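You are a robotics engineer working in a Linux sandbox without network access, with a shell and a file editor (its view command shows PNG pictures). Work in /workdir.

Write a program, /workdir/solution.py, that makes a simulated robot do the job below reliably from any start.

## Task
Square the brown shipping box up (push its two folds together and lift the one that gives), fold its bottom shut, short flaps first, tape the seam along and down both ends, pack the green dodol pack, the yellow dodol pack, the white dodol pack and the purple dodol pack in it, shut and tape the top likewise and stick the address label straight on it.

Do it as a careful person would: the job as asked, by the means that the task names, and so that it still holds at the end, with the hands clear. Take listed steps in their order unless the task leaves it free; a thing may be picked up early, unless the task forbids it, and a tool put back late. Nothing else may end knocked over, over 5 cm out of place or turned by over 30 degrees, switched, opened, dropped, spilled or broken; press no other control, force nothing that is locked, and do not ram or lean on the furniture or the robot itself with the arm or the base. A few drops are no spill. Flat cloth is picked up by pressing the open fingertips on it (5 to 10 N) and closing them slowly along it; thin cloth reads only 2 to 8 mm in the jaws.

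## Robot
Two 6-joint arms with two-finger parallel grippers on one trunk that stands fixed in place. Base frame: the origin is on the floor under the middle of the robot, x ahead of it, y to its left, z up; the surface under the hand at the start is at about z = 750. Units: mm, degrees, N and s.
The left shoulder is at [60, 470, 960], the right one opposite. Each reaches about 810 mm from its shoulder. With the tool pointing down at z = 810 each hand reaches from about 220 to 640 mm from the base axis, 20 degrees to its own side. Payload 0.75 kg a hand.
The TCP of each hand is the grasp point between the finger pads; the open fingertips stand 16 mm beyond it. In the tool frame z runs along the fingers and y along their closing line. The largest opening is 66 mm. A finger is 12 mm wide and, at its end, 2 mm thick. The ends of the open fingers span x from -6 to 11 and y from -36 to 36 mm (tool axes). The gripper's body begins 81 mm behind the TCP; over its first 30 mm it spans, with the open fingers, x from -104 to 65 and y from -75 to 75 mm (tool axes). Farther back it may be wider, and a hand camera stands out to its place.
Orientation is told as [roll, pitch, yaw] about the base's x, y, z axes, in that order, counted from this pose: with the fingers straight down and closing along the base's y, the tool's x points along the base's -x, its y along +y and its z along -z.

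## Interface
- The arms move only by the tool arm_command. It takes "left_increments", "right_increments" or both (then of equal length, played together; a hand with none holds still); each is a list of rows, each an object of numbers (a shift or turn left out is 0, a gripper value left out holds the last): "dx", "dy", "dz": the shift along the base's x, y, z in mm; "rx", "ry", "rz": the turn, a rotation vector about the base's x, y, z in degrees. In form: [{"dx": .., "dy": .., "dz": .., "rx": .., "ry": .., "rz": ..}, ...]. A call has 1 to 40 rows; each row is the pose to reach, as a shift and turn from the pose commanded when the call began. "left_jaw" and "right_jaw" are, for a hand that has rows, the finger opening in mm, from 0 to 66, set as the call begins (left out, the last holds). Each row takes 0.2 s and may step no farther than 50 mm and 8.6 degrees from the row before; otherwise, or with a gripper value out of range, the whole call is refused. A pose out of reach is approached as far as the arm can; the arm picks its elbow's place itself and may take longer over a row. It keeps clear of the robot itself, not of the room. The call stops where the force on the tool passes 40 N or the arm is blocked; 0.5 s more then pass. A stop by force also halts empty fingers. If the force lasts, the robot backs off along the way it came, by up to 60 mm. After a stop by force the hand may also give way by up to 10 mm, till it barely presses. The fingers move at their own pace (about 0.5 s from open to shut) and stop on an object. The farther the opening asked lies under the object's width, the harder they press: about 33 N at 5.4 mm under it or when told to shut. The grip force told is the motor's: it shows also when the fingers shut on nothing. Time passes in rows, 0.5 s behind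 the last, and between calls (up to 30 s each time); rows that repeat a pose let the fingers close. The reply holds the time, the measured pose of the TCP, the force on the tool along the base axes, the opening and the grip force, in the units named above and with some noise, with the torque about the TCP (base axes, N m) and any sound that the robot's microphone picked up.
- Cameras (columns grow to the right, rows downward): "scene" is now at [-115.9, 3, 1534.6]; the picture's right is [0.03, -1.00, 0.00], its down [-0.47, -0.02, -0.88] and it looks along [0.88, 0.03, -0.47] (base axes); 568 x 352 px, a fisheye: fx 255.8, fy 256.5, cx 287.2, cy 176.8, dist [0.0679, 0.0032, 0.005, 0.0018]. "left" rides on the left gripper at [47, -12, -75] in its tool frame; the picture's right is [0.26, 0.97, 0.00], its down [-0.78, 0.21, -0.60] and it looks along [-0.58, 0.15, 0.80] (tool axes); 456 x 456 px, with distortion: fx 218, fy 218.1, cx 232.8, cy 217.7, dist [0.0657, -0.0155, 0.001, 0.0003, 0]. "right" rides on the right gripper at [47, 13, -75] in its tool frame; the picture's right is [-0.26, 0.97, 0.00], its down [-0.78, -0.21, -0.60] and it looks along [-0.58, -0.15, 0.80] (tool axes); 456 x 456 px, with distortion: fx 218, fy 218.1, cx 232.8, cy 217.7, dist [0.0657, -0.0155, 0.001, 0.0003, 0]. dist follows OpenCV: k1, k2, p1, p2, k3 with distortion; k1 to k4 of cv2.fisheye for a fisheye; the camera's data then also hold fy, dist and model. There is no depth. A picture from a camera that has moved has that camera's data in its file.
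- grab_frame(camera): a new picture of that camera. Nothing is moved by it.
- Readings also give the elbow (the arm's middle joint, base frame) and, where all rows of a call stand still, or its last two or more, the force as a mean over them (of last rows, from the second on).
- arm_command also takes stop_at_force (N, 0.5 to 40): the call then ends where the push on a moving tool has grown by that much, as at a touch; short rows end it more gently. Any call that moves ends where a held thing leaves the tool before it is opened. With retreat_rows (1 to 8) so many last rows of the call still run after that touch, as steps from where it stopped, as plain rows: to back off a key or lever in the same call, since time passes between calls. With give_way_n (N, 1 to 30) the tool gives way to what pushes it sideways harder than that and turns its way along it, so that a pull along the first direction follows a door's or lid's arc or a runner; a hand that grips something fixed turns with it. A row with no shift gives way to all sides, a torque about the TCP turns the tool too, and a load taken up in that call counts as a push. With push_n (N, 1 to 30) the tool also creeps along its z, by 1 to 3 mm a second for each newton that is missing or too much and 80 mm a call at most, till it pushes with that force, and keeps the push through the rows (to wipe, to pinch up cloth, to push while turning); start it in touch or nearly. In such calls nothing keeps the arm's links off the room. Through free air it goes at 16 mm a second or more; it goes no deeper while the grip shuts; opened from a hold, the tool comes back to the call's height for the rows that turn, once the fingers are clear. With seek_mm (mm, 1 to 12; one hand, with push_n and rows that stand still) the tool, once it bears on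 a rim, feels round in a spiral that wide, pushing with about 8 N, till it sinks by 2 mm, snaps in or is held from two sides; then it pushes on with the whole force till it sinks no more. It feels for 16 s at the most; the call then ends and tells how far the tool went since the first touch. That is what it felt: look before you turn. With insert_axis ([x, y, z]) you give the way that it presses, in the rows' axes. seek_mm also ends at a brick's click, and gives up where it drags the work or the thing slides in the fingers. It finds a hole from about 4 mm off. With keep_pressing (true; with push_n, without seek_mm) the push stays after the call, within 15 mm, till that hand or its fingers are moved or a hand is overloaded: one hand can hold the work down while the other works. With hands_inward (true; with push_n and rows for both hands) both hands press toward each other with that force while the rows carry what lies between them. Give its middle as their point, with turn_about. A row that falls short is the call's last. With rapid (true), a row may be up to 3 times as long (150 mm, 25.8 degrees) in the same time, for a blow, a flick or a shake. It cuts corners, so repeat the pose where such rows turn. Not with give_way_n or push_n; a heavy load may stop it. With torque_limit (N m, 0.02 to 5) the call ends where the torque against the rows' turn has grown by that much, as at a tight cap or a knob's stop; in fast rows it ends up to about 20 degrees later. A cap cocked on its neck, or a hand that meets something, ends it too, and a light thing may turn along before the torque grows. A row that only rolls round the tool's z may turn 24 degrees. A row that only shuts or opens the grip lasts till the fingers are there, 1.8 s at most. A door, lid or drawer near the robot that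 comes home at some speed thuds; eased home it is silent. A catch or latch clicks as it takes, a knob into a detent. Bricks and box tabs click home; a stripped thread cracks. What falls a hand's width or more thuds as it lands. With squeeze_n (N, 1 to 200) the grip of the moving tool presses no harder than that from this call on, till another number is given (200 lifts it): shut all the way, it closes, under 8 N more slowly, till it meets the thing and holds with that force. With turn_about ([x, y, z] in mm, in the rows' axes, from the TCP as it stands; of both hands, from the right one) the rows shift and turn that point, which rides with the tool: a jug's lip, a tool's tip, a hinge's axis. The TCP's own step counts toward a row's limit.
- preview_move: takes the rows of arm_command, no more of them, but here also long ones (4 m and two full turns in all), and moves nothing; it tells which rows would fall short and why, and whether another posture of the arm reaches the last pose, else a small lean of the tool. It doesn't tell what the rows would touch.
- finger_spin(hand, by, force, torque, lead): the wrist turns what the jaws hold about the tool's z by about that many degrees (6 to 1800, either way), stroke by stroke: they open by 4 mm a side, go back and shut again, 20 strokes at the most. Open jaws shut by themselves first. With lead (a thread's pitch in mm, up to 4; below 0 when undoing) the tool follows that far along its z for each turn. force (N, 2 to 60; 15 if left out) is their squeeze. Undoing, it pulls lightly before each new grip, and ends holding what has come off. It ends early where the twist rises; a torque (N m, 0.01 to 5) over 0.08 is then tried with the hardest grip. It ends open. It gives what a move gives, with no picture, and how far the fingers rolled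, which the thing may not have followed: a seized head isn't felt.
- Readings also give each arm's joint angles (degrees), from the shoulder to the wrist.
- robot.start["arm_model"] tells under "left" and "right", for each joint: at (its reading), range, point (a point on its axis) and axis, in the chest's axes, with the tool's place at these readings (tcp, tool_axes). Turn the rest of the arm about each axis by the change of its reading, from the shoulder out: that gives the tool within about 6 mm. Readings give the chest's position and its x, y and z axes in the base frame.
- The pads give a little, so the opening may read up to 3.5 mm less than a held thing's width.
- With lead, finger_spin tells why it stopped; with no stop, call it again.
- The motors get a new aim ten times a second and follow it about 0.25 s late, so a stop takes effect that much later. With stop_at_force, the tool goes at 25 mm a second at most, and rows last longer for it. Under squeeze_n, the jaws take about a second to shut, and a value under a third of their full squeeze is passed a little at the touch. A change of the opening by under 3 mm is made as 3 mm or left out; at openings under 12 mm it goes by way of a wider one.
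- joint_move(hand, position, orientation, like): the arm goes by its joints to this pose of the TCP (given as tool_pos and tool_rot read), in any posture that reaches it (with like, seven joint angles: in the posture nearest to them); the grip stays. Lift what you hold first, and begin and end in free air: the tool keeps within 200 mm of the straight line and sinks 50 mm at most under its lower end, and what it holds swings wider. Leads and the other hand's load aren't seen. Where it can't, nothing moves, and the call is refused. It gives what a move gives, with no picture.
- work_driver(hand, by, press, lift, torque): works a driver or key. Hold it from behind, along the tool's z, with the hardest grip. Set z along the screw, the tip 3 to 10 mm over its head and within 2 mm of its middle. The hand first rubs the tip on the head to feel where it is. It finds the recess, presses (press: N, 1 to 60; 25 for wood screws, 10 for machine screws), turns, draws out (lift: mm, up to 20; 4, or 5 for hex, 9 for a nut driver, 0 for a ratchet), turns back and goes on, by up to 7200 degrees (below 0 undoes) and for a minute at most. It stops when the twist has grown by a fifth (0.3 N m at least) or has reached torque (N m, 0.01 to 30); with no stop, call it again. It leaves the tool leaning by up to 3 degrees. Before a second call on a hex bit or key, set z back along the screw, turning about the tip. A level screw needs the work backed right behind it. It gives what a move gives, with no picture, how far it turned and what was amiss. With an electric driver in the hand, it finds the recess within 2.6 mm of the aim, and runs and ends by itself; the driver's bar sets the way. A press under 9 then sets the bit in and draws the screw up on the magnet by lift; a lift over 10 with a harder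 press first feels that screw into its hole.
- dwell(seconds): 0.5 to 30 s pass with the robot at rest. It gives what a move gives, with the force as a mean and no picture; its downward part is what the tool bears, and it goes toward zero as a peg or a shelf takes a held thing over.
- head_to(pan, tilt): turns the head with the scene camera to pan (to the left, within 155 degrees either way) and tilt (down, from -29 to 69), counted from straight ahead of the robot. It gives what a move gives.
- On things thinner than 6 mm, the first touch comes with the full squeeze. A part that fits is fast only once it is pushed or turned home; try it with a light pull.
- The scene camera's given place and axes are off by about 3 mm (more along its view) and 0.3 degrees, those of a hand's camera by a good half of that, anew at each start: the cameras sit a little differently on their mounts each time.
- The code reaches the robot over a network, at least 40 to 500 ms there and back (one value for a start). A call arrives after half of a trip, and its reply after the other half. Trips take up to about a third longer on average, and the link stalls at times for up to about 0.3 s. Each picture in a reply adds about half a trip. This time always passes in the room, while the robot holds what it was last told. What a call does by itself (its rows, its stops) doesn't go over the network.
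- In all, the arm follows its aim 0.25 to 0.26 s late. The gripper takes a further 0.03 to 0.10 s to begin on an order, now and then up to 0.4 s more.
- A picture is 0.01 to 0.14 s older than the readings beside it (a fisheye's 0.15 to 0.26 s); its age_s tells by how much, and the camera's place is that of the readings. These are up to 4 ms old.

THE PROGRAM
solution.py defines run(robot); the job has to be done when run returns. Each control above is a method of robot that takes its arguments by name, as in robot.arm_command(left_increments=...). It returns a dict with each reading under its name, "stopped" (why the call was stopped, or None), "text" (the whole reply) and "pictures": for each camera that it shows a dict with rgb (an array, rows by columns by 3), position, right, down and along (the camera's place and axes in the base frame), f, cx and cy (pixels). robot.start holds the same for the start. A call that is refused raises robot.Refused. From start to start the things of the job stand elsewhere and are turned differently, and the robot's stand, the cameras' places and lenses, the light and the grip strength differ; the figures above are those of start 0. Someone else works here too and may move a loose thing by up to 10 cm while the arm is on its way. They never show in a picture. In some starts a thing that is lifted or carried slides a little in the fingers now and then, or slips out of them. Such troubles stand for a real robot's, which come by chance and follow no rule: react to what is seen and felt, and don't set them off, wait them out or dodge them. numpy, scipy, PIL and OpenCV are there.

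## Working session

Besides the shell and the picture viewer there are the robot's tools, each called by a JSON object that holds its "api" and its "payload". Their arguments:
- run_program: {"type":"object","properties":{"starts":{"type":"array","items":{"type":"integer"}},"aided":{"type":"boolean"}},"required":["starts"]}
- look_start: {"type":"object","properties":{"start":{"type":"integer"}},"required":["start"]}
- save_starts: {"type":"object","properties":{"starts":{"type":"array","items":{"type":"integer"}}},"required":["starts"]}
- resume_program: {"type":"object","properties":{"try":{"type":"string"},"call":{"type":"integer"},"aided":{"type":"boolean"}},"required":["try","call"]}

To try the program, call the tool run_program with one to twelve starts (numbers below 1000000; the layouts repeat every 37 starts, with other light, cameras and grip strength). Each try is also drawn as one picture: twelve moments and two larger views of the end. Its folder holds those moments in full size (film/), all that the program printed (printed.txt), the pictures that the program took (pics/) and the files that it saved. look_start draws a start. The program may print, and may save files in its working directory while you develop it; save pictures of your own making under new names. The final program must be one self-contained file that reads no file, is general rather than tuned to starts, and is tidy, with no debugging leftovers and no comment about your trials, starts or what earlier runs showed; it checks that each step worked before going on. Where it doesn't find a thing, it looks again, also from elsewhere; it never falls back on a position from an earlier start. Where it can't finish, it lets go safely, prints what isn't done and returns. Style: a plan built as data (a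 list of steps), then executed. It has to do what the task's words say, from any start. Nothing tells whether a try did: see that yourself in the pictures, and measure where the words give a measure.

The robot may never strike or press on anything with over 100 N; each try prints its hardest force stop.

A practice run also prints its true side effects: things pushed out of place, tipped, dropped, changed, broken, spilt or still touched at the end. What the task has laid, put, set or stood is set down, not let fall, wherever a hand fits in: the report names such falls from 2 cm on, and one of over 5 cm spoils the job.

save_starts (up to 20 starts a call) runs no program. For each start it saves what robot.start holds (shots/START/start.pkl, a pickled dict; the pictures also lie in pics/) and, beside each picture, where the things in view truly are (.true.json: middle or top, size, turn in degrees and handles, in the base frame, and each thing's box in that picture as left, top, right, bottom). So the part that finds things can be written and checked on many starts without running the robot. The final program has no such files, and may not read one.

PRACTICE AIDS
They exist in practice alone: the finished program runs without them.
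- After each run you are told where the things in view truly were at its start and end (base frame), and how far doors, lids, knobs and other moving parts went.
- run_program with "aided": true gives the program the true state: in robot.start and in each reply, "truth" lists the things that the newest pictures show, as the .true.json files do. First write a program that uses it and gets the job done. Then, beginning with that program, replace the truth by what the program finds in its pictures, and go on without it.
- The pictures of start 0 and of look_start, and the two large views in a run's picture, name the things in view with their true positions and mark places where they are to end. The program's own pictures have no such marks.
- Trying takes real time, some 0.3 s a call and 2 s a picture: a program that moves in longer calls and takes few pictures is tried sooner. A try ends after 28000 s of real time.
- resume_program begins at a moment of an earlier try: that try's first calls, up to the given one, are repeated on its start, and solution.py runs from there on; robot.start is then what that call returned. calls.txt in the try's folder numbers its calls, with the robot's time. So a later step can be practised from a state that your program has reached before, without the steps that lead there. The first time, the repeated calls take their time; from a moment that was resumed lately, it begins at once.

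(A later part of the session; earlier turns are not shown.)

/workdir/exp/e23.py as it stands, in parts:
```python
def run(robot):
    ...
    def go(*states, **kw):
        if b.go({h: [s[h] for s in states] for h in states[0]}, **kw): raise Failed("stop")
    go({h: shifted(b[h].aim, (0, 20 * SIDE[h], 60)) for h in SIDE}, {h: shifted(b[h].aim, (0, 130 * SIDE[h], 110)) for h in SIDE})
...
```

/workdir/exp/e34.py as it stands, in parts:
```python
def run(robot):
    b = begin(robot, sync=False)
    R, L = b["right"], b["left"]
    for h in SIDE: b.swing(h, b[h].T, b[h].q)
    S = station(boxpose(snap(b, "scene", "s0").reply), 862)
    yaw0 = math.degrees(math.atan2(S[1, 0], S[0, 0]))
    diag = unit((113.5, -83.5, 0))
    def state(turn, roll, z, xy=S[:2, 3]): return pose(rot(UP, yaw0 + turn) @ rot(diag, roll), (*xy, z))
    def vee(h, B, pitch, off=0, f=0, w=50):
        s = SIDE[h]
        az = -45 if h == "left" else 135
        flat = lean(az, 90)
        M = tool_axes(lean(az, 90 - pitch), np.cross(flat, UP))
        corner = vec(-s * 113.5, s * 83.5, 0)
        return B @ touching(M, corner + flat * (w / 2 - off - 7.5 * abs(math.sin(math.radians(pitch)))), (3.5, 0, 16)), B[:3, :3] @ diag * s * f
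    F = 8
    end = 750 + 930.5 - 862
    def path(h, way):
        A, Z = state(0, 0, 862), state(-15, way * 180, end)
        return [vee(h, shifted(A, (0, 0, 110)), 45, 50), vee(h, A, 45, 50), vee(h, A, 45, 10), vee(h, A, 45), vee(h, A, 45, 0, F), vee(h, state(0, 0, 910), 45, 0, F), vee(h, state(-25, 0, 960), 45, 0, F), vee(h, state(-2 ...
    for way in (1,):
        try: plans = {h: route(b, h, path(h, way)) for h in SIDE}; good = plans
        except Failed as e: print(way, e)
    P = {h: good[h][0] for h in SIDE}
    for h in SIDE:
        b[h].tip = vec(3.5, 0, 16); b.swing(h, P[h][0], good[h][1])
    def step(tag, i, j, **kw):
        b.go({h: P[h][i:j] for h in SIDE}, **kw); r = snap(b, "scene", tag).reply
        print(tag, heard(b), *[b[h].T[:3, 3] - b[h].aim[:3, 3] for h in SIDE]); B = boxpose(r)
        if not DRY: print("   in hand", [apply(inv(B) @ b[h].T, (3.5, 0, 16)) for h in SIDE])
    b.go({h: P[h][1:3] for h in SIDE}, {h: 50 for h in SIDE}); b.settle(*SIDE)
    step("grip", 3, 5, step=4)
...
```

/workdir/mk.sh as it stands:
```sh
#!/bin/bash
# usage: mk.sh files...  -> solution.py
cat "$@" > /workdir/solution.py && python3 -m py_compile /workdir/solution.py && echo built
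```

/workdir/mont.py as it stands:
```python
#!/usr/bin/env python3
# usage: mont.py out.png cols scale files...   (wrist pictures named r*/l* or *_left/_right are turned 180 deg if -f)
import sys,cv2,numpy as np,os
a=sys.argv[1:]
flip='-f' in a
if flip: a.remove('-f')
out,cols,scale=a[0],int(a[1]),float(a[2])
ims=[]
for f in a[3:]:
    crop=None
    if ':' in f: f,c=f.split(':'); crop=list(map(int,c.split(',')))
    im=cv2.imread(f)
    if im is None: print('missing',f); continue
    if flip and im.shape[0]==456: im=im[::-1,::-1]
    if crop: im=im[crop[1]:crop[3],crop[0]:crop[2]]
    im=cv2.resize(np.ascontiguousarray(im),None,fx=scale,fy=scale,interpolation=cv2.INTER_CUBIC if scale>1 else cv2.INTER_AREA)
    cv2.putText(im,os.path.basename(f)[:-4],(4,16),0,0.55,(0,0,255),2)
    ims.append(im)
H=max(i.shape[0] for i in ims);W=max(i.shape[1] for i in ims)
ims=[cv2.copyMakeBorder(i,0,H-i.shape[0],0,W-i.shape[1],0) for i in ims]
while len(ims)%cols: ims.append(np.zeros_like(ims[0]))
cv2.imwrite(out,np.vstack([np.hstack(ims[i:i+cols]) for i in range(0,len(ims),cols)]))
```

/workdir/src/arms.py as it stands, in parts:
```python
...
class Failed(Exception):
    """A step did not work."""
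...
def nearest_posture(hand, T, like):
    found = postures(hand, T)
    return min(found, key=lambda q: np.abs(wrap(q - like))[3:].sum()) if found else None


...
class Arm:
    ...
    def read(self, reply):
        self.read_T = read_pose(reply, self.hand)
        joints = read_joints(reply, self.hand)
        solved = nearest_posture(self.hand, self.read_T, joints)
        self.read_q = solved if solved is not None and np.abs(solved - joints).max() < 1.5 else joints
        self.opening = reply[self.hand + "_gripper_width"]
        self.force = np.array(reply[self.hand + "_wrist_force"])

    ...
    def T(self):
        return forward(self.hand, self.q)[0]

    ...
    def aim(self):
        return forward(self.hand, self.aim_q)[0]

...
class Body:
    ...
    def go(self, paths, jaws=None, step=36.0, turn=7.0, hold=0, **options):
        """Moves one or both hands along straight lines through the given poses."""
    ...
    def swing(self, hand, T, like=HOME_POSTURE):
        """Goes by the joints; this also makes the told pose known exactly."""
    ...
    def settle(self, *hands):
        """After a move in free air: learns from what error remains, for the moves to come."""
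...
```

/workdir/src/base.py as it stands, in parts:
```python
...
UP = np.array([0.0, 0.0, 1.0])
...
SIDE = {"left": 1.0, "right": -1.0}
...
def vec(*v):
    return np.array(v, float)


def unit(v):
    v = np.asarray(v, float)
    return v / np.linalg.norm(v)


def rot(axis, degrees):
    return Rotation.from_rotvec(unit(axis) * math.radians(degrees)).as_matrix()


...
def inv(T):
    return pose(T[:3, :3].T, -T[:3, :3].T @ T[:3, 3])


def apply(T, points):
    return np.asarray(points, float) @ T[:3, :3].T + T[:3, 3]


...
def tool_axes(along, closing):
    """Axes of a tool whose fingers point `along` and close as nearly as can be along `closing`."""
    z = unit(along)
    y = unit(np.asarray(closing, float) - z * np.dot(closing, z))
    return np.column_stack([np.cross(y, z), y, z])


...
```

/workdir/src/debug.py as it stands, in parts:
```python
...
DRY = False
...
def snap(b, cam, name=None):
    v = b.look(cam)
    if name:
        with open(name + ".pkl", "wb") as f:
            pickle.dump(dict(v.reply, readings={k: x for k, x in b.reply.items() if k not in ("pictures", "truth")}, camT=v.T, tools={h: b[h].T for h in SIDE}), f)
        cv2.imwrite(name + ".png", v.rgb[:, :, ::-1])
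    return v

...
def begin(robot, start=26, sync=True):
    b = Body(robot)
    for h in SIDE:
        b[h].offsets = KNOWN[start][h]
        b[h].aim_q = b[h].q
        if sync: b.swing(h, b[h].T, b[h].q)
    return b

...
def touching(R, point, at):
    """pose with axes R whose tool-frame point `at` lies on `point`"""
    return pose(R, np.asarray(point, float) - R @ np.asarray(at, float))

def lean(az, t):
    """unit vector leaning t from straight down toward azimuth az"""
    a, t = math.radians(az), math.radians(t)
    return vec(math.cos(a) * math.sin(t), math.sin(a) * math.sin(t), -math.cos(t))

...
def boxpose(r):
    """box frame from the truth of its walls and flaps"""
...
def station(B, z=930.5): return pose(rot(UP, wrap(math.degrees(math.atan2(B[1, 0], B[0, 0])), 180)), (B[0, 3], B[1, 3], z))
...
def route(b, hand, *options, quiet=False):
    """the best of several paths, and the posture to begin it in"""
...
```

{"api": "resume_program", "payload": {"try": "036_start26", "call": 236, "aided": true}}

```text
start 26: the program ran to its end; ended at 777 s after 32 calls; force stops 3, the hardest at 43 N; side effects: none; picture: runs/043_start26/film.png
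truly, at the start (base frame, mm): brown shipping box middle [440.0, -97.0, 752.0], turned -90.0 degrees; green dodol pack middle [346.0, 207.0, 768.0], turned -170.0 degrees; brown shipping box inside top [398.0, -97.0, 833.0], turned -90.0 degrees; yellow dodol pack middle [330.0, 98.0, 768.0], turned 0.0 degrees; white dodol pack middle [467.0, 196.0, 768.0], turned -100.0 degrees; purple dodol pack middle [448.0, 98.0, 768.0], turned 6.0 degrees; address label middle [563.0, 158.0, 825.0], turned -90.0 degrees; brown shipping box left bottom flap middle [355.0, -67.0, 758.0], turned to 0.0 degrees (shut 90.0, open 0.0); brown shipping box front bottom flap middle [351.0, -97.0, 752.0], turned to 0.0 degrees (shut 90.0, open 0.0); brown shipping box left wall middle [440.0, -67.0, 758.0], turned to 2.0 degrees (shut 90.0, open 0.0); brown shipping box back bottom flap middle [351.0, -257.0, 761.0], turned to 0.0 degrees (shut 90.0, open 0.0); brown shipping box back wall middle [440.0, -257.0, 761.0], turned to 178.0 degrees (shut 90.0, open 0.0); brown shipping box left top flap middle [525.0, -67.0, 758.0], turned to 0.0 degrees (shut 90.0, open 0.0); brown shipping box front top flap middle [529.0, -97.0, 752.0], turned to 0.0 degrees (shut 90.0, open 0.0); brown shipping box back top flap middle [529.0, -257.0, 761.0], turned to 0.0 degrees (shut 90.0, open 0.0); label feeder middle [601.0, 158.0, 787.0], turned -90.0 degrees
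truly, at the end (base frame, mm): brown shipping box middle [329.0, -17.0, 800.0], turned 62.0 degrees; green dodol pack middle [346.0, 207.0, 768.0], turned -170.0 degrees; yellow dodol pack middle [327.0, 99.0, 768.0], turned 0.0 degrees; white dodol pack middle [467.0, 196.0, 768.0], turned -100.0 degrees; purple dodol pack middle [449.0, 111.0, 768.0], turned 2.0 degrees; address label middle [563.0, 158.0, 825.0], turned -90.0 degrees; brown shipping box left top flap middle [349.0, -154.0, 885.0], turned to 0.7 degrees (shut 90.0, open 0.0); brown shipping box back top flap middle [473.0, -93.0, 889.0], turned to 1.1 degrees (shut 90.0, open 0.0); brown shipping box right top flap middle [453.0, 43.0, 885.0], turned to 1.3 degrees (shut 90.0, open 0.0); brown shipping box front top flap middle [329.0, -17.0, 889.0], turned to -0.0 degrees (shut 90.0, open 0.0); brown shipping box left wall middle [349.0, -154.0, 800.0], turned to 89.8 degrees (shut 90.0, open 0.0); brown shipping box right wall middle [454.0, 44.0, 800.0], turned to 89.8 degrees (shut 90.0, open 0.0); brown shipping box back wall middle [474.0, -93.0, 800.0], turned to 90.2 degrees (shut 90.0, open 0.0); brown shipping box left bottom flap middle [368.0, -118.0, 758.0], turned to 92.8 degrees (shut 90.0, open 0.0); brown shipping box right bottom flap middle [435.0, 8.0, 758.0], turned to 92.7 degrees (shut 90.0, open 0.0); brown shipping box back bottom flap middle [438.0, -74.0, 752.0], turned to 90.4 degrees (shut 90.0, open 0.0)
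truly, parts that move: brown shipping box left bottom flap turns from 90 (shut) to 0 (open) degrees: 0 at the start, 0 to 94.5 on the way, 92.8 at the end; brown shipping box front bottom flap turns from 90 (shut) to 0 (open) degrees: 0 at the start, 0 to 90.5 on the way, 90.5 at the end; brown shipping box left wall turns from 90 (shut) to 0 (open) degrees: 2 at the start, 2 to 90.1 on the way, 89.8 at the end; brown shipping box back bottom flap turns from 90 (shut) to 0 (open) degrees: 0 at the start, 0 to 90.6 on the way, 90.4 at the end; brown shipping box back wall turns from 90 (shut) to 0 (open) degrees: 178 at the start, 89.9 to 178 on the way, 90.2 at the end; brown shipping box left top flap turns from 90 (shut) to 0 (open) degrees: 0 at the start, 0 to 1.2 on the way, 0.7 at the end; brown shipping box front top flap turns from 90 (shut) to 0 (open) degrees: 0 at the start, 0 to 0.3 on the way, -0 at the end; brown shipping box back top flap turns from 90 (shut) to 0 (open) degrees: 0 at the start, -3 to 1.7 on the way, 1.1 at the end
  25.9 -48.8] min|q5| 11
right option 0 score 21 [14.3 30.2 72.7 44.6 86.3 75.4] [  13.2   24.    80.6   44.    87.4 -108.2] min|q5| 54
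grip [] [-1.9 -1.7 -1. ] [-1.1  4.7  1.3]
box at [396.  -52.4 879. ] x [0.93, -0.37, 0.0] z [0.0, -0.0, -1.0] n 10 err 0.6
   in hand [array([-96.5, -68.3,  18. ]), array([98. , 69.1, 15.8])]
up [] [-7.  -0.7 -5. ] [-4.1  8.   1.5]
box at [391.4 -50.5 925.5] x [0.93, -0.36, 0.01] z [-0.0, -0.02, -1.0] n 10 err 0.7
   in hand [array([-96.5, -68.4,  18.8]), array([98.1, 67.9, 16. ])]
high [] [-9.2 -3.6 -2.5] [-1.5  2.1 -0.5]
box at [ 391.6  -54.8 1027.1] x [0.67, -0.74, 0.01] z [0.0, -0.0, -1.0] n 10 err 0.6
   in hand [array([-92.1, -66.1,  19.2]), array([93.7, 65.3, 18.2])]
half [] [-5.7 -1.3 -6.6] [-4.8  4.3  1.8]
box at [ 372.4  -53.8 1006.8] x [0.04, -0.78, 0.63] z [1.0, 0.05, 0.0] n 10 err 0.7
   in hand [array([-93.1, -65. ,  19.8]), array([94.2, 64.1, 20.6])]
stopped: stopped in row 18 (left hand): the held thing left the tool; the commanded pose is now the measured one
over [] [-0.1  0.1  0.3] [0. 0. 0.]
box at [383.8 -67.5 800. ] x [-0.56, -0.83, 0.0] z [-0.0, 0.0, 1.0] n 11 err 0.4
   in hand [array([-116.1,  -63.9,  209. ]), array([ 76.1,  64.6, 212. ])]
stopped: stopped in row 16 (right hand): the force on the tool passed its limit at 43 N (the readings are from after the stop); the commanded pose is now the measured one
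low [] [ 1.2 -0.6  1.3] [-0.1 -0.1 -0. ]
box at [394.8 -59.  800. ] x [-0.46, -0.89, 0.0] z [0.0, 0.0, 1.0] n 12 err 0.4
   in hand [array([-96.5, -76.7,  75.6]), array([ 66.2,  54.5, 129.3])]
stopped: stopped in row 12 (right hand): the force on the tool passed its limit at 40 N (the readings are from after the stop); the commanded pose is now the measured one
down [] [ 0.1 -0.1  0.3] [-0.4  0.   0. ]
box at [398.8 -57.5 800. ] x [-0.44, -0.9, 0.0] z [-0.0, 0.0, 1.0] n 11 err 0.4
   in hand [array([-97.9, -79. ,  51.1]), array([ 66.1,  60.6, 127.4])]
stopped: stopped in row 7 (right hand): the force on the tool passed its limit at 40 N (the readings are from after the stop); the commanded pose is now the measured one
free [] [0.1 0.3 0. ] [-0.  -0.3 -0.1]
box at [401.3 -55.  800. ] x [-0.47, -0.89, 0.0] z [0.0, 0.0, 1.0] n 12 err 0.6
   in hand [array([-91.7, -86.5,  31.9]), array([ 61.5,  65.7, 127.4])]
away [] [0.5 0.3 1.2] [0.5 0.  3.6]
box at [401.3 -55.  800. ] x [-0.47, -0.89, -0.0] z [0.0, -0.0, 1.0] n 11 err 0.6
   in hand [array([-126.4, -131.7,  179.7]), array([127.7, 126.1, 182. ])]
```

```bash
cd /workdir; ls runs/043_start26 runs/043_start26/film; tail -22 runs/043_start26/calls.txt | cut -c1-220; python3 mont.py v/m.png 3 1 runs/043_start26/{up,high,half,over,low,free}.png:130,40,480,300
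```

```text
runs/043_start26:
away.pkl
away.png
calls.txt
down.pkl
down.png
film
film.png
free.pkl
free.png
grip.pkl
grip.png
half.pkl
half.png
high.pkl
high.png
log.pkl
low.pkl
low.png
over.pkl
over.png
pics
printed.txt
s0.pkl
s0.png
solution.py
up.pkl
up.png

runs/043_start26/film:
00_720s.png
01_721s.png
02_723s.png
03_735s.png
04_737s.png
05_743s.png
06_756s.png
07_763s.png
08_769s.png
09_774s.png
10_777s.png
11_777s.png
247 742.2 s arm_command
248 742.6 s grab_frame
249 748.0 s arm_command
250 748.3 s grab_frame
251 753.4 s arm_command
252 754.5 s joint_move
253 755.6 s joint_move
254 756.0 s grab_frame
255 760.2 s arm_command
256 761.4 s joint_move
257 762.5 s joint_move
258 762.8 s grab_frame
259 766.3 s arm_command
260 767.4 s joint_move
261 768.5 s joint_move
262 768.9 s grab_frame
263 771.7 s arm_command
264 772.8 s joint_move
265 773.9 s joint_move
266 774.2 s grab_frame
267 776.4 s arm_command
268 776.7 s grab_frame
```

View /workdir/v/m.png

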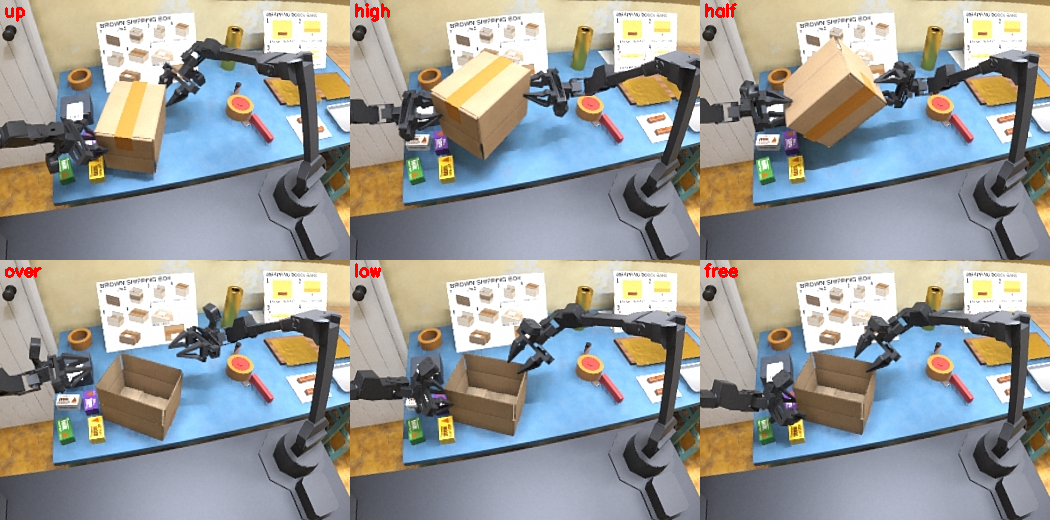

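```bash
cd /workdir; python3 - <<'EOF'
s=open('exp/e34.py').read()
head=s[:s.index('    for h in SIDE:\n        b[h].tip')]
head=head.replace('    for h in SIDE: b.swing(h, b[h].T, b[h].q)\n    S = station(boxpose(snap(b, "scene", "s0").reply), 862)','    for h in SIDE: b.swing(h, b[h].T, b[h].q)\n    S = station(boxpose(snap(b, "scene", "s0").reply), 862)')
body='''    for h in SIDE:
        b[h].tip = vec(3.5, 0, 16); b.swing(h, P[h][0], good[h][1])
    def step(tag, i, j, **kw):
        stop = b.go({h: P[h][i:j] for h in SIDE}, **kw); r = snap(b, "scene", tag).reply
        with contextlib.redirect_stdout(io.StringIO()): B = boxpose(r)
        print(tag, *[b[h].T[:3, 3] - b[h].aim[:3, 3] for h in SIDE], *[nearest_posture(h, b[h].told, b[h].read_q) - b[h].read_q for h in SIDE], *[b[h].opening for h in SIDE])
        if not DRY: print("   tips", *[apply(inv(B) @ b[h].T, (3.5, s * 25, 16)) for h in SIDE for s in (1, -1)])
        if stop: raise SystemExit
    b.go({h: P[h][1:3] for h in SIDE}, {h: 50 for h in SIDE}); b.settle(*SIDE)
    step("grip", 3, 5, step=4)
    step("up", 5, 6, step=10)
    step("high", 6, 8, step=15, turn=4)
    snap(b, "left", "l0"); snap(b, "right", "r0")
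    step("half", 8, 14, turn=5)
    for k in range(14, 20): step("k%d" % k, k, k + 1, turn=5)
    snap(b, "left", "l1"); snap(b, "right", "r1")
    step("low", 20, 22, step=15, turn=4)
    step("down", 22, 23, step=5)
    step("free", 23, 25, step=10, jaws={h: 66 for h in SIDE})
    step("away", 25, 26)
'''.replace('raise SystemExit','raise Failed("stop")')
open('exp/e35.py','w').write(head+body)
EOF
./mk.sh src/base.py src/cam.py src/boxmodel.py src/arms.py src/debug.py exp/e35.py; python3 dry.py runs/040_start26/s0.pkl | tail -1
```

```text
built
dry ok, t 764.4999999999999
```

{"api": "resume_program", "payload": {"try": "036_start26", "call": 236, "aided": true}}

```text
start 26: the program crashed; ended at 763 s after 28 calls; force stops 0; side effects: none; picture: runs/044_start26/film.png
truly, at the start (base frame, mm): brown shipping box middle [440.0, -97.0, 752.0], turned -90.0 degrees; green dodol pack middle [346.0, 207.0, 768.0], turned -170.0 degrees; brown shipping box inside top [398.0, -97.0, 833.0], turned -90.0 degrees; yellow dodol pack middle [330.0, 98.0, 768.0], turned 0.0 degrees; white dodol pack middle [467.0, 196.0, 768.0], turned -100.0 degrees; purple dodol pack middle [448.0, 98.0, 768.0], turned 6.0 degrees; address label middle [563.0, 158.0, 825.0], turned -90.0 degrees; brown shipping box left bottom flap middle [355.0, -67.0, 758.0], turned to 0.0 degrees (shut 90.0, open 0.0); brown shipping box front bottom flap middle [351.0, -97.0, 752.0], turned to 0.0 degrees (shut 90.0, open 0.0); brown shipping box left wall middle [440.0, -67.0, 758.0], turned to 2.0 degrees (shut 90.0, open 0.0); brown shipping box back bottom flap middle [351.0, -257.0, 761.0], turned to 0.0 degrees (shut 90.0, open 0.0); brown shipping box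 back wall middle [440.0, -257.0, 761.0], turned to 178.0 degrees (shut 90.0, open 0.0); brown shipping box left top flap middle [525.0, -67.0, 758.0], turned to 0.0 degrees (shut 90.0, open 0.0); brown shipping box front top flap middle [529.0, -97.0, 752.0], turned to 0.0 degrees (shut 90.0, open 0.0); brown shipping box back top flap middle [529.0, -257.0, 761.0], turned to 0.0 degrees (shut 90.0, open 0.0); label feeder middle [601.0, 158.0, 787.0], turned -90.0 degrees
truly, at the end (base frame, mm): brown shipping box middle [293.0, -6.0, 818.0], turned 53.0 degrees; green dodol pack middle [346.0, 207.0, 768.0], turned -170.0 degrees; yellow dodol pack middle [330.0, 98.0, 768.0], turned 0.0 degrees; white dodol pack middle [467.0, 196.0, 768.0], turned -100.0 degrees; purple dodol pack middle [449.0, 111.0, 768.0], turned 2.0 degrees; address label middle [563.0, 158.0, 825.0], turned -90.0 degrees; brown shipping box right top flap middle [415.0, 19.0, 922.0], turned to 1.0 degrees (shut 90.0, open 0.0); brown shipping box back top flap middle [413.0, -117.0, 906.0], turned to 0.8 degrees (shut 90.0, open 0.0); brown shipping box left top flap middle [282.0, -154.0, 882.0], turned to 0.9 degrees (shut 90.0, open 0.0); brown shipping box right wall middle [425.0, 32.0, 838.0], turned to 89.7 degrees (shut 90.0, open 0.0); brown shipping box front top flap middle [284.0, -19.0, 906.0], turned to 1.2 degrees (shut 90.0, open 0.0); brown shipping box back wall middle [423.0, -105.0, 818.0], turned to 90.3 degrees (shut 90.0, open 0.0); brown shipping box right bottom flap middle [405.0, 6.0, 790.0], turned to 93.6 degrees (shut 90.0, open 0.0); brown shipping box left wall middle [291.0, -143.0, 798.0], turned to 89.7 degrees (shut 90.0, open 0.0); brown shipping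 box back bottom flap middle [396.0, -73.0, 771.0], turned to 90.5 degrees (shut 90.0, open 0.0); brown shipping box front bottom flap middle [330.0, -24.0, 771.0], turned to 90.5 degrees (shut 90.0, open 0.0)
truly, parts that move: brown shipping box left bottom flap turns from 90 (shut) to 0 (open) degrees: 0 at the start, 0 to 94.5 on the way, 93.8 at the end; brown shipping box front bottom flap turns from 90 (shut) to 0 (open) degrees: 0 at the start, 0 to 90.5 on the way, 90.5 at the end; brown shipping box left wall turns from 90 (shut) to 0 (open) degrees: 2 at the start, 2 to 90.1 on the way, 89.7 at the end; brown shipping box back bottom flap turns from 90 (shut) to 0 (open) degrees: 0 at the start, 0 to 90.6 on the way, 90.5 at the end; brown shipping box back wall turns from 90 (shut) to 0 (open) degrees: 178 at the start, 89.9 to 178 on the way, 90.3 at the end; brown shipping box left top flap turns from 90 (shut) to 0 (open) degrees: 0 at the start, 0 to 0.9 on the way, 0.9 at the end; brown shipping box front top flap turns from 90 (shut) to 0 (open) degrees: 0 at the start, 0 to 1.2 on the way, 1.2 at the end; brown shipping box back top flap turns from 90 (shut) to 0 (open) degrees: 0 at the start, 0 to 0.9 on the way, 0.8 at the end
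 80.6   44.    87.4 -108.2] min|q5| 54
grip [-1.9 -1.7 -1. ] [-1.1  4.7  1.3] [ 0.  -0.5 -1.1  0.2 -0.2  0.4] [ 3.6 -2.1 -0.1  1.3  1.1 -1. ] 51.1 50.5
   tips [-114.7  -51.2   18.1] [-78.3 -85.4  17.9] [116.3  52.   15.8] [79.7 86.1 15.8]
up [-7.6 -0.7 -4.7] [-4.3  8.3  1.5] [-0.3 -2.4 -1.7  0.  -0.4 -0.4] [ 3.  -2.6 -0.6  1.3  1.  -0.9] 51.1 50.2
   tips [-115.1  -51.2   18.4] [-78.4 -85.2  18.5] [116.   50.5  16.4] [79.8 85.  17. ]
high [-9.1 -3.2 -2.9] [-1.3  2.5 -0.4] [ 1.5 -0.2 -0.3  1.3  0.2 -0.2] [ 2.3 -0.1  0.2  0.1  0.8 -0. ] 51.5 51.1
   tips [-111.4  -49.8   19.1] [-73.5 -82.4  19.4] [112.2  48.3  18.7] [75.2 81.9 18.7]
half [-5.8 -1.5 -5.9] [-3.8  3.8  1.6] [ 2.2 -2.4 -0.1  1.6  0.3 -0.7] [ 2.  -0.2 -0.8 -0.1 -0.  -0.4] 51.1 50.8
   tips [-111.5  -48.5   19.8] [-74.2 -81.9  19.9] [113.2  47.3  20.7] [76.3 81.  20.6]
k14 [-4.9 -0.9 -5.9] [-5.2  4.2  1.5] [ 2.3 -2.3 -0.2  1.4  0.4 -0.6] [ 1.9 -0.  -1.1 -0.2  0.1 -0.2] 50.8 51.1
   tips [-111.5  -48.5   19.6] [-74.5 -82.1  19.7] [113.3  47.1  20.8] [76.4 80.8 20.8]
k15 [-3.4 -0.2 -5. ] [-5.   4.9  1.2] [ 2.4 -2.3 -0.2  1.2  0.5 -0.6] [ 1.8 -0.2 -0.9 -0.1  0.  -0.2] 50.8 51.1
   tips [-111.6  -48.4   19.7] [-74.7 -82.1  19.9] [112.5  47.7  21.7] [75.5 81.3 21.7]
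k16 [-2.1 -0.4 -4.8] [-6.   4.8 -0.3] [ 2.4 -2.4 -0.1  0.6  0.6 -0.3] [ 1.8 -0.4 -1.1  0.2  0.  -0.1] 50.8 51.1
   tips [-112.   -47.6   19.4] [-75.3 -81.6  19.6] [112.2  47.6  21.6] [75.3 81.3 21.6]
k17 [-2.4  0.2 -3.1] [-5.9  5.  -2.4] [ 2.5 -1.8 -0.3  0.3  1.  -0.4] [ 1.8 -1.9 -0.8  0.5 -0.6 -0.2] 50.5 51.1
   tips [-112.4  -48.    19.4] [-76.1 -82.4  19.4] [111.4  47.9  22. ] [74.4 81.6 22. ]
stopped: stopped in row 1 (left hand): the held thing left the tool; the commanded pose is now the measured one
k18 [0.7 0.4 0.3] [0.  0.1 0. ] [ 0.  -1.2 -0.2  0.3  0.4 -0.2] [ 0.  -1.3 -0.3  0.3  0.2 -0.1] 50.2 50.2
   tips [-164.7  -28.6  148.8] [-135.5  -56.4  178.4] [ 46.1  83.3 214.8] [ 16.5 110.6 185.2]
Traceback (most recent call last):
  File "solution.py", line 673, in run
    for k in range(14, 20): step("k%d" % k, k, k + 1, turn=5)
                            ~~~~^^^^^^^^^^^^^^^^^^^^^^^^^^^^^
  File "solution.py", line 666, in step
    if stop: raise Failed("stop")
             ^^^^^^^^^^^^^^^^^^^^
<run_path>.Failed: stop
```

```bash
cd /workdir; python3 mont.py v/m.png 2 1.2 runs/044_start26/{l0,r0}.png; python3 - <<'EOF'
import cv2
a=cv2.imread('/workdir/start0/pics/000_left.png'); b=cv2.imread('/workdir/runs/044_start26/l0.png')
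import numpy as np
g=lambda x:np.clip((x/255.)**0.5*255,0,255).astype('uint8')
A=cv2.resize(g(a[150:330,130:400]),None,fx=3.5,fy=3.5,interpolation=cv2.INTER_CUBIC);B=cv2.resize(g(b[150:330,130:400]),None,fx=3.5,fy=3.5,interpolation=cv2.INTER_CUBIC)
cv2.imwrite('/workdir/v/n.png',np.vstack([A,B]))
EOF
```

```text
(no output)
```

View /workdir/v/m.png

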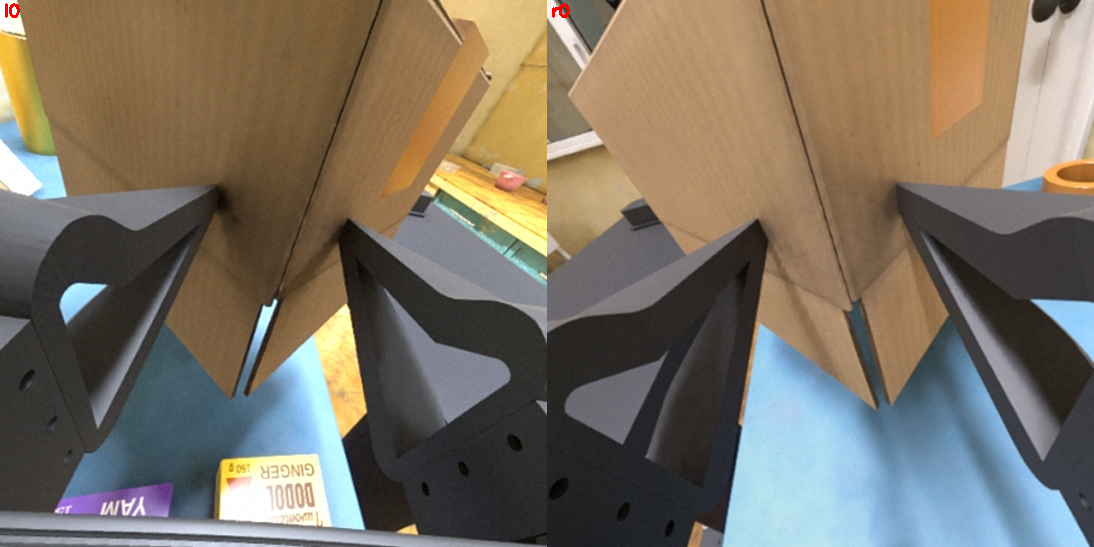

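View /workdir/v/n.png

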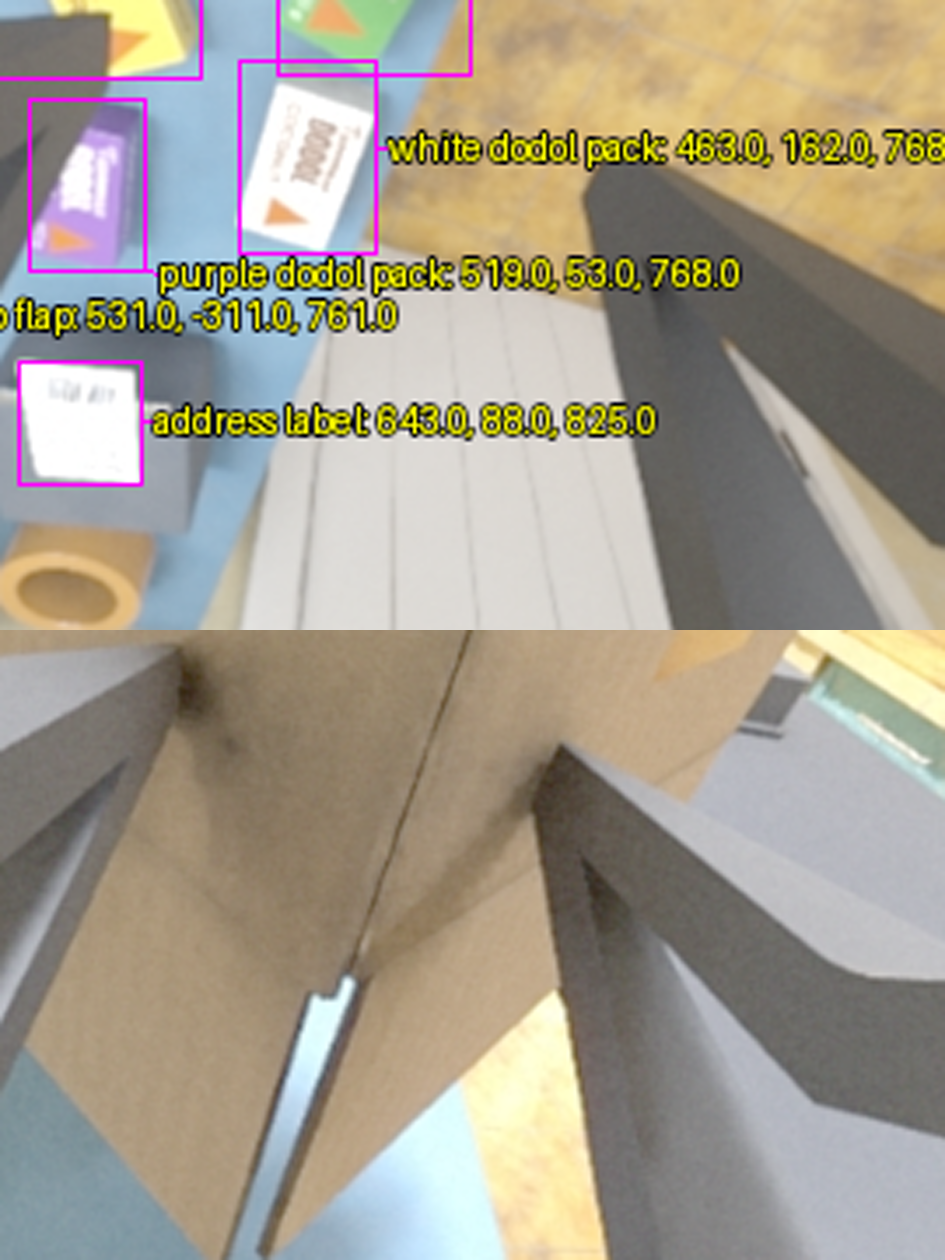

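```bash
cd /workdir
cat > exp/e36.py <<'EOF'

def run(robot):
    b = begin(robot, sync=False)
    R, L = b["right"], b["left"]
    for h in SIDE: b.swing(h, b[h].T, b[h].q)
    def quiet(tag=None):
        with contextlib.redirect_stdout(io.StringIO()): return boxpose(snap(b, "scene", tag).reply)
    S = station(quiet())
    def vee(h, z, pitch, off=0, f=0, w=50, roll=0):
        s = SIDE[h]
        az = -45 if h == "left" else 135
        flat = lean(az, 90)
        M = tool_axes(lean(az, 90 - pitch), np.cross(flat, UP)) @ rot(UP, roll)
        corner = vec(-s * 113.5, s * 83.5, z - 930.5)
        return S @ touching(M, corner + flat * (w / 2 - off - 7.5 * abs(math.sin(math.radians(pitch)))), (3.5, 0, 16)), S[:3, :3] @ unit(-corner * (1, 1, 0)) * f
    z = 900
    for roll, pitches in ((180, (45, 20, 0)),):
        for h in SIDE:
            b[h].tip = vec(3.5, 0, 16)
            path, q = route(b, h, [vee(h, 990, 45, 50, roll=roll), vee(h, z, 45, 10, roll=roll), vee(h, z, 0, 10, roll=roll)])
            b.swing(h, path[0], q)
        b.go({h: [vee(h, z, 45, 50, roll=roll), vee(h, z, 45, 10, roll=roll)] for h in SIDE}, {h: 50 for h in SIDE}); b.settle(*SIDE)
        for pitch in pitches:
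            F = 8
            b.go({h: [vee(h, z, pitch, 10, roll=roll)] for h in SIDE}, {h: 50 for h in SIDE}, turn=3)
            b.go({h: [vee(h, z, pitch, roll=roll), vee(h, z, pitch, 0, F, roll=roll)] for h in SIDE}, step=4)
            b.go({h: [vee(h, z + 18, pitch, 0, F, roll=roll)] for h in SIDE}, step=5)
            B = quiet("up%d" % pitch); print(roll, pitch, "box z", B[2, 3], B[:3, 2].round(2).tolist(), [b[h].T[2, 3] - b[h].aim[2, 3] for h in SIDE])
            b.go({h: [vee(h, z - 2, pitch, 0, F, roll=roll)] for h in SIDE}, step=5)
            b.go({h: [vee(h, z, pitch, roll=roll), vee(h, z, pitch, 10, roll=roll)] for h in SIDE}, {h: 60 for h in SIDE}, step=5)
            if not DRY: S = station(quiet())
EOF
./mk.sh src/base.py src/cam.py src/boxmodel.py src/arms.py src/debug.py exp/e36.py; python3 dry.py runs/040_start26/s0.pkl | tail -7
```

```text
builtTraceback (most recent call last):
  File "/workdir/dry.py", line 36, in <module>
    f=Fake(); S['run'](f); print('dry ok, t',f.state['time_s'])
              ~~~~~~~~^^^
  File "/workdir/solution.py", line 653, in run
    path, q = route(b, h, [vee(h, 990, 45, 50, roll=roll), vee(h, z, 45, 10, roll=roll), vee(h, z, 0, 10, roll=roll)])
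              ~~~~~^^^^^^^^^^^^^^^^^^^^^^^^^^^^^^^^^^^^^^^^^^^^^^^^^^^^^^^^^^^^^^^^^^^^^^^^^^^^^^^^^^^^^^^^^^^^^^^^^^^
  File "/workdir/solution.py", line 618, in route
    if best is None: raise Failed("no path for " + hand)
                     ^^^^^^^^^^^^^^^^^^^^^^^^^^^^^^^^^^^
<run_path>.Failed: no path for left
```

```bash
cd /workdir; python3 - <<'EOF'
s=open('exp/e36.py').read()
s=s.replace("for roll, pitches in ((180, (45, 20, 0)),):","for roll, pitch in ((180, 45), (180, 15), (180, 0), (0, 0)):")
s=s.replace("[vee(h, 990, 45, 50, roll=roll), vee(h, z, 45, 10, roll=roll), vee(h, z, 0, 10, roll=roll)])","[vee(h, 960, pitch, 70, roll=roll), vee(h, z, pitch, 50, roll=roll), vee(h, z, pitch, 10, roll=roll)], quiet=True)")
s=s.replace("[vee(h, z, 45, 50, roll=roll), vee(h, z, 45, 10, roll=roll)] for h in SIDE}, {h: 50","[vee(h, z, pitch, 50, roll=roll), vee(h, z, pitch, 10, roll=roll)] for h in SIDE}, {h: 50")
s=s.replace("for pitch in pitches:","if 1:")
s=s.replace("            if not DRY: S =","            b.go({h: [vee(h, z, pitch, 50, roll=roll), vee(h, 960, pitch, 70, roll=roll)] for h in SIDE})\n            if not DRY: S =")
s=s.replace("z = 900","z = 905")
open('exp/e36.py','w').write(s)
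EOF
./mk.sh src/base.py src/cam.py src/boxmodel.py src/arms.py src/debug.py exp/e36.py; python3 dry.py runs/040_start26/s0.pkl | tail -7
```

```text
built
180 45 box z 878.9983676522552 [0.0, 0.0, -1.0] [np.float64(30.93206636255161), np.float64(30.933599238016768)]
180 15 box z 878.9983676522552 [0.0, 0.0, -1.0] [np.float64(27.815132723434886), np.float64(25.950891959312912)]
180 0 box z 878.9983676522552 [0.0, 0.0, -1.0] [np.float64(20.476437807663956), np.float64(23.91576143702116)]
0 0 box z 878.9983676522552 [0.0, 0.0, -1.0] [np.float64(19.616582641469336), np.float64(23.84697521993496)]
dry ok, t 786.8
```

{"api": "resume_program", "payload": {"try": "036_start26", "call": 236, "aided": true}}

```text
start 26: the program ran to its end; ended at 803 s after 47 calls; force stops 0; side effects: none; picture: runs/045_start26/film.png
truly, at the start (base frame, mm): brown shipping box middle [440.0, -97.0, 752.0], turned -90.0 degrees; green dodol pack middle [346.0, 207.0, 768.0], turned -170.0 degrees; brown shipping box inside top [398.0, -97.0, 833.0], turned -90.0 degrees; yellow dodol pack middle [330.0, 98.0, 768.0], turned 0.0 degrees; white dodol pack middle [467.0, 196.0, 768.0], turned -100.0 degrees; purple dodol pack middle [448.0, 98.0, 768.0], turned 6.0 degrees; address label middle [563.0, 158.0, 825.0], turned -90.0 degrees; brown shipping box left bottom flap middle [355.0, -67.0, 758.0], turned to 0.0 degrees (shut 90.0, open 0.0); brown shipping box front bottom flap middle [351.0, -97.0, 752.0], turned to 0.0 degrees (shut 90.0, open 0.0); brown shipping box left wall middle [440.0, -67.0, 758.0], turned to 2.0 degrees (shut 90.0, open 0.0); brown shipping box back bottom flap middle [351.0, -257.0, 761.0], turned to 0.0 degrees (shut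 90.0, open 0.0); brown shipping box back wall middle [440.0, -257.0, 761.0], turned to 178.0 degrees (shut 90.0, open 0.0); brown shipping box left top flap middle [525.0, -67.0, 758.0], turned to 0.0 degrees (shut 90.0, open 0.0); brown shipping box front top flap middle [529.0, -97.0, 752.0], turned to 0.0 degrees (shut 90.0, open 0.0); brown shipping box back top flap middle [529.0, -257.0, 761.0], turned to 0.0 degrees (shut 90.0, open 0.0); label feeder middle [601.0, 158.0, 787.0], turned -90.0 degrees
truly, at the end (base frame, mm): brown shipping box middle [409.0, 35.0, 879.0], turned 161.0 degrees; green dodol pack middle [346.0, 207.0, 768.0], turned -170.0 degrees; brown shipping box inside top [383.0, -42.0, 921.0], turned 161.0 degrees; yellow dodol pack middle [330.0, 98.0, 768.0], turned 0.0 degrees; white dodol pack middle [467.0, 196.0, 768.0], turned -100.0 degrees; purple dodol pack middle [449.0, 111.0, 768.0], turned 2.0 degrees; address label middle [563.0, 158.0, 825.0], turned -90.0 degrees; brown shipping box right wall middle [276.0, -5.0, 879.0], turned to 88.9 degrees (shut 90.0, open 0.0); brown shipping box right bottom flap middle [314.0, -19.0, 920.0], turned to 94.4 degrees (shut 90.0, open 0.0); brown shipping box left wall middle [487.0, -78.0, 879.0], turned to 88.9 degrees (shut 90.0, open 0.0); brown shipping box left bottom flap middle [449.0, -64.0, 919.0], turned to 96.0 degrees (shut 90.0, open 0.0); brown shipping box front bottom flap middle [396.0, -3.0, 927.0], turned to 90.5 degrees (shut 90.0, open 0.0); brown shipping box back wall middle [353.0, -118.0, 879.0], turned to 91.1 degrees (shut 90.0, open 0.0); brown shipping box back bottom flap middle [367.0, -80.0, 927.0], turned to 90.5 degrees (shut 90.0, open 0.0);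 brown shipping box left top flap middle [487.0, -78.0, 794.0], turned to -0.0 degrees (shut 90.0, open 0.0); brown shipping box right top flap middle [276.0, -5.0, 794.0], turned to 0.0 degrees (shut 90.0, open 0.0)
truly, parts that move: brown shipping box left bottom flap turns from 90 (shut) to 0 (open) degrees: 0 at the start, 0 to 96 on the way, 96 at the end; brown shipping box front bottom flap turns from 90 (shut) to 0 (open) degrees: 0 at the start, 0 to 90.5 on the way, 90.5 at the end; brown shipping box left wall turns from 90 (shut) to 0 (open) degrees: 2 at the start, 2 to 90.1 on the way, 88.9 at the end; brown shipping box back bottom flap turns from 90 (shut) to 0 (open) degrees: 0 at the start, 0 to 90.6 on the way, 90.5 at the end; brown shipping box back wall turns from 90 (shut) to 0 (open) degrees: 178 at the start, 89.9 to 178 on the way, 91.1 at the end; brown shipping box left top flap turns from 90 (shut) to 0 (open) degrees: 0 at the start, 0 to 0 on the way, -0 at the end; brown shipping box front top flap turns from 90 (shut) to 0 (open) degrees: 0 at the start, 0 to 2.8 on the way, 0.3 at the end; brown shipping box back top flap turns from 90 (shut) to 0 (open) degrees: 0 at the start, 0 to 1.3 on the way, 1 at the end
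180 45 box z 896.927312879679 [0.0, -0.03, -1.0] [np.float64(-3.067044117246155), np.float64(1.5714515297194112)]
180 15 box z 896.0 [0.0, -0.0, -1.0] [np.float64(-0.2560243317221875), np.float64(0.7958439504465105)]
180 0 box z 897.1071708295937 [0.01, 0.0, -1.0] [np.float64(-1.8786626445613592), np.float64(0.8638406906270575)]
0 0 box z 896.0451237010801 [0.0, -0.0, -1.0] [np.float64(-1.8581551752347423), np.float64(0.7488781885843991)]
```

```bash
cd /workdir; python3 - <<'EOF'
s=open('exp/e35.py').read()
s=s.replace("F = 8","F = 14")
s=s.replace('''    snap(b, "left", "l0"); snap(b, "right", "r0")\n''','')
s=s.replace('''    snap(b, "left", "l1"); snap(b, "right", "r1")\n''','')
s=s.replace('''    for k in range(14, 20): step("k%d" % k, k, k + 1, turn=5)''','''    step("k17", 14, 17, turn=5); step("k20", 17, 20, turn=5)''')
s=s.replace('''        if stop: raise Failed("stop")''','''        if stop: raise Failed("stop")''')
open('exp/e37.py','w').write(s)
EOF
./mk.sh src/base.py src/cam.py src/boxmodel.py src/arms.py src/debug.py exp/e37.py; python3 dry.py runs/040_start26/s0.pkl | tail -1
```

```text
built
dry ok, t 762.7
```

{"api": "resume_program", "payload": {"try": "036_start26", "call": 236, "aided": true}}

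```text
start 26: the program crashed; ended at 744 s after 14 calls; force stops 0; side effects: order is still touched; picture: runs/046_start26/film.png
truly, at the start (base frame, mm): brown shipping box middle [440.0, -97.0, 752.0], turned -90.0 degrees; green dodol pack middle [346.0, 207.0, 768.0], turned -170.0 degrees; brown shipping box inside top [398.0, -97.0, 833.0], turned -90.0 degrees; yellow dodol pack middle [330.0, 98.0, 768.0], turned 0.0 degrees; white dodol pack middle [467.0, 196.0, 768.0], turned -100.0 degrees; purple dodol pack middle [448.0, 98.0, 768.0], turned 6.0 degrees; address label middle [563.0, 158.0, 825.0], turned -90.0 degrees; brown shipping box left bottom flap middle [355.0, -67.0, 758.0], turned to 0.0 degrees (shut 90.0, open 0.0); brown shipping box front bottom flap middle [351.0, -97.0, 752.0], turned to 0.0 degrees (shut 90.0, open 0.0); brown shipping box left wall middle [440.0, -67.0, 758.0], turned to 2.0 degrees (shut 90.0, open 0.0); brown shipping box back bottom flap middle [351.0, -257.0, 761.0], turned to 0.0 degrees (shut 90.0, open 0.0); brown shipping box back wall middle [440.0, -257.0, 761.0], turned to 178.0 degrees (shut 90.0, open 0.0); brown shipping box left top flap middle [525.0, -67.0, 758.0], turned to 0.0 degrees (shut 90.0, open 0.0); brown shipping box front top flap middle [529.0, -97.0, 752.0], turned to 0.0 degrees (shut 90.0, open 0.0); brown shipping box back top flap middle [529.0, -257.0, 761.0], turned to 0.0 degrees (shut 90.0, open 0.0); label feeder middle [601.0, 158.0, 787.0], turned -90.0 degrees
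truly, at the end (base frame, mm): brown shipping box middle [449.0, -10.0, 898.0], turned 132.0 degrees; green dodol pack middle [346.0, 207.0, 768.0], turned -170.0 degrees; brown shipping box inside top [391.0, -70.0, 937.0], turned 132.0 degrees; yellow dodol pack middle [330.0, 98.0, 768.0], turned 0.0 degrees; white dodol pack middle [467.0, 196.0, 768.0], turned -100.0 degrees; purple dodol pack middle [449.0, 111.0, 768.0], turned 2.0 degrees; address label middle [563.0, 158.0, 825.0], turned -90.0 degrees; brown shipping box left bottom flap middle [438.0, -120.0, 924.0], turned to 96.4 degrees (shut 90.0, open 0.0); brown shipping box right wall middle [313.0, 20.0, 913.0], turned to 88.5 degrees (shut 90.0, open 0.0); brown shipping box right bottom flap middle [342.0, -16.0, 947.0], turned to 95.4 degrees (shut 90.0, open 0.0); brown shipping box back bottom flap middle [358.0, -95.0, 942.0], turned to 90.5 degrees (shut 90.0, open 0.0); brown shipping box left wall middle [460.0, -145.0, 879.0], turned to 88.5 degrees (shut 90.0, open 0.0); brown shipping box back wall middle [324.0, -115.0, 894.0], turned to 91.5 degrees (shut 90.0, open 0.0); brown shipping box front bottom flap middle [423.0, -43.0, 944.0], turned to 90.5 degrees (shut 90.0, open 0.0); brown shipping box right top flap middle [307.0, 32.0, 829.0], turned to -0.0 degrees (shut 90.0, open 0.0); brown shipping box front top flap middle [442.0, 2.0, 811.0], turned to 0.8 degrees (shut 90.0, open 0.0)
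truly, parts that move: brown shipping box left bottom flap turns from 90 (shut) to 0 (open) degrees: 0 at the start, 0 to 96.4 on the way, 96.4 at the end; brown shipping box front bottom flap turns from 90 (shut) to 0 (open) degrees: 0 at the start, 0 to 90.5 on the way, 90.5 at the end; brown shipping box left wall turns from 90 (shut) to 0 (open) degrees: 2 at the start, 2 to 90.1 on the way, 88.5 at the end; brown shipping box back bottom flap turns from 90 (shut) to 0 (open) degrees: 0 at the start, 0 to 90.6 on the way, 90.5 at the end; brown shipping box back wall turns from 90 (shut) to 0 (open) degrees: 178 at the start, 89.9 to 178 on the way, 91.5 at the end; brown shipping box left top flap turns from 90 (shut) to 0 (open) degrees: 0 at the start, 0 to 0 on the way, 0 at the end; brown shipping box front top flap turns from 90 (shut) to 0 (open) degrees: 0 at the start, 0 to 0.8 on the way, 0.8 at the end; brown shipping box back top flap turns from 90 (shut) to 0 (open) degrees: 0 at the start, 0 to 1.5 on the way, 1.5 at the end
box at [398.  -54.5 879. ] x [0.92, -0.39, 0.0] z [0.0, 0.0, -1.0] n 9 err 0.2
left option 0 score 17 [ 49.7  -4.  122.1  35.7  22.2 133.3] [ 44.3  -4.1 119.8  36.2  25.9 -48.8] min|q5| 11
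right option 0 score 21 [14.3 30.2 72.7 44.6 86.3 75.4] [  13.2   24.    80.6   44.    87.4 -108.2] min|q5| 54
grip [-2.4 -3.5  0.4] [-1.   3.9  1.4] [-0.  -0.5 -1.5 -1.3 -0.2  1.7] [ 6.7 -2.1 -0.1  1.7  1.1 -1.1] 51.1 50.5
   tips [-114.   -51.4   17.7] [-77.4 -85.4  17.7] [116.4  52.2  15.8] [79.6 86.  15.6]
up [-6.4 -2.5 -1.7] [-2.7  6.9  1.8] [-0.3 -2.4 -1.9  0.2 -0.3 -0.3] [ 6.4 -2.6 -0.5  1.6  1.1 -1. ] 51.1 50.2
   tips [-114.7  -51.2   18.4] [-78.  -85.1  18.5] [116.4  50.6  16.1] [79.9 84.7 16.2]
stopped: stopped in row 10 (left hand): the held thing left the tool; the commanded pose is now the measured one
high [-0.9 -0.1  0.1] [0.  0.1 0. ] [-0.1 -1.3 -0.2  0.5 -0.1 -0.1] [ 0.  -1.1 -0.4  0.2  0.  -0. ] 50.2 48.7
   tips [-135.4  -50.4  -40.2] [-98.7 -84.1 -44.4] [ 98.4  36.2 -85.3] [ 64.3  72.6 -81. ]
Traceback (most recent call last):
  File "solution.py", line 670, in run
    step("high", 6, 8, step=15, turn=4)
    ~~~~^^^^^^^^^^^^^^^^^^^^^^^^^^^^^^^
  File "solution.py", line 666, in step
    if stop: raise Failed("stop")
             ^^^^^^^^^^^^^^^^^^^^
<run_path>.Failed: stop
```

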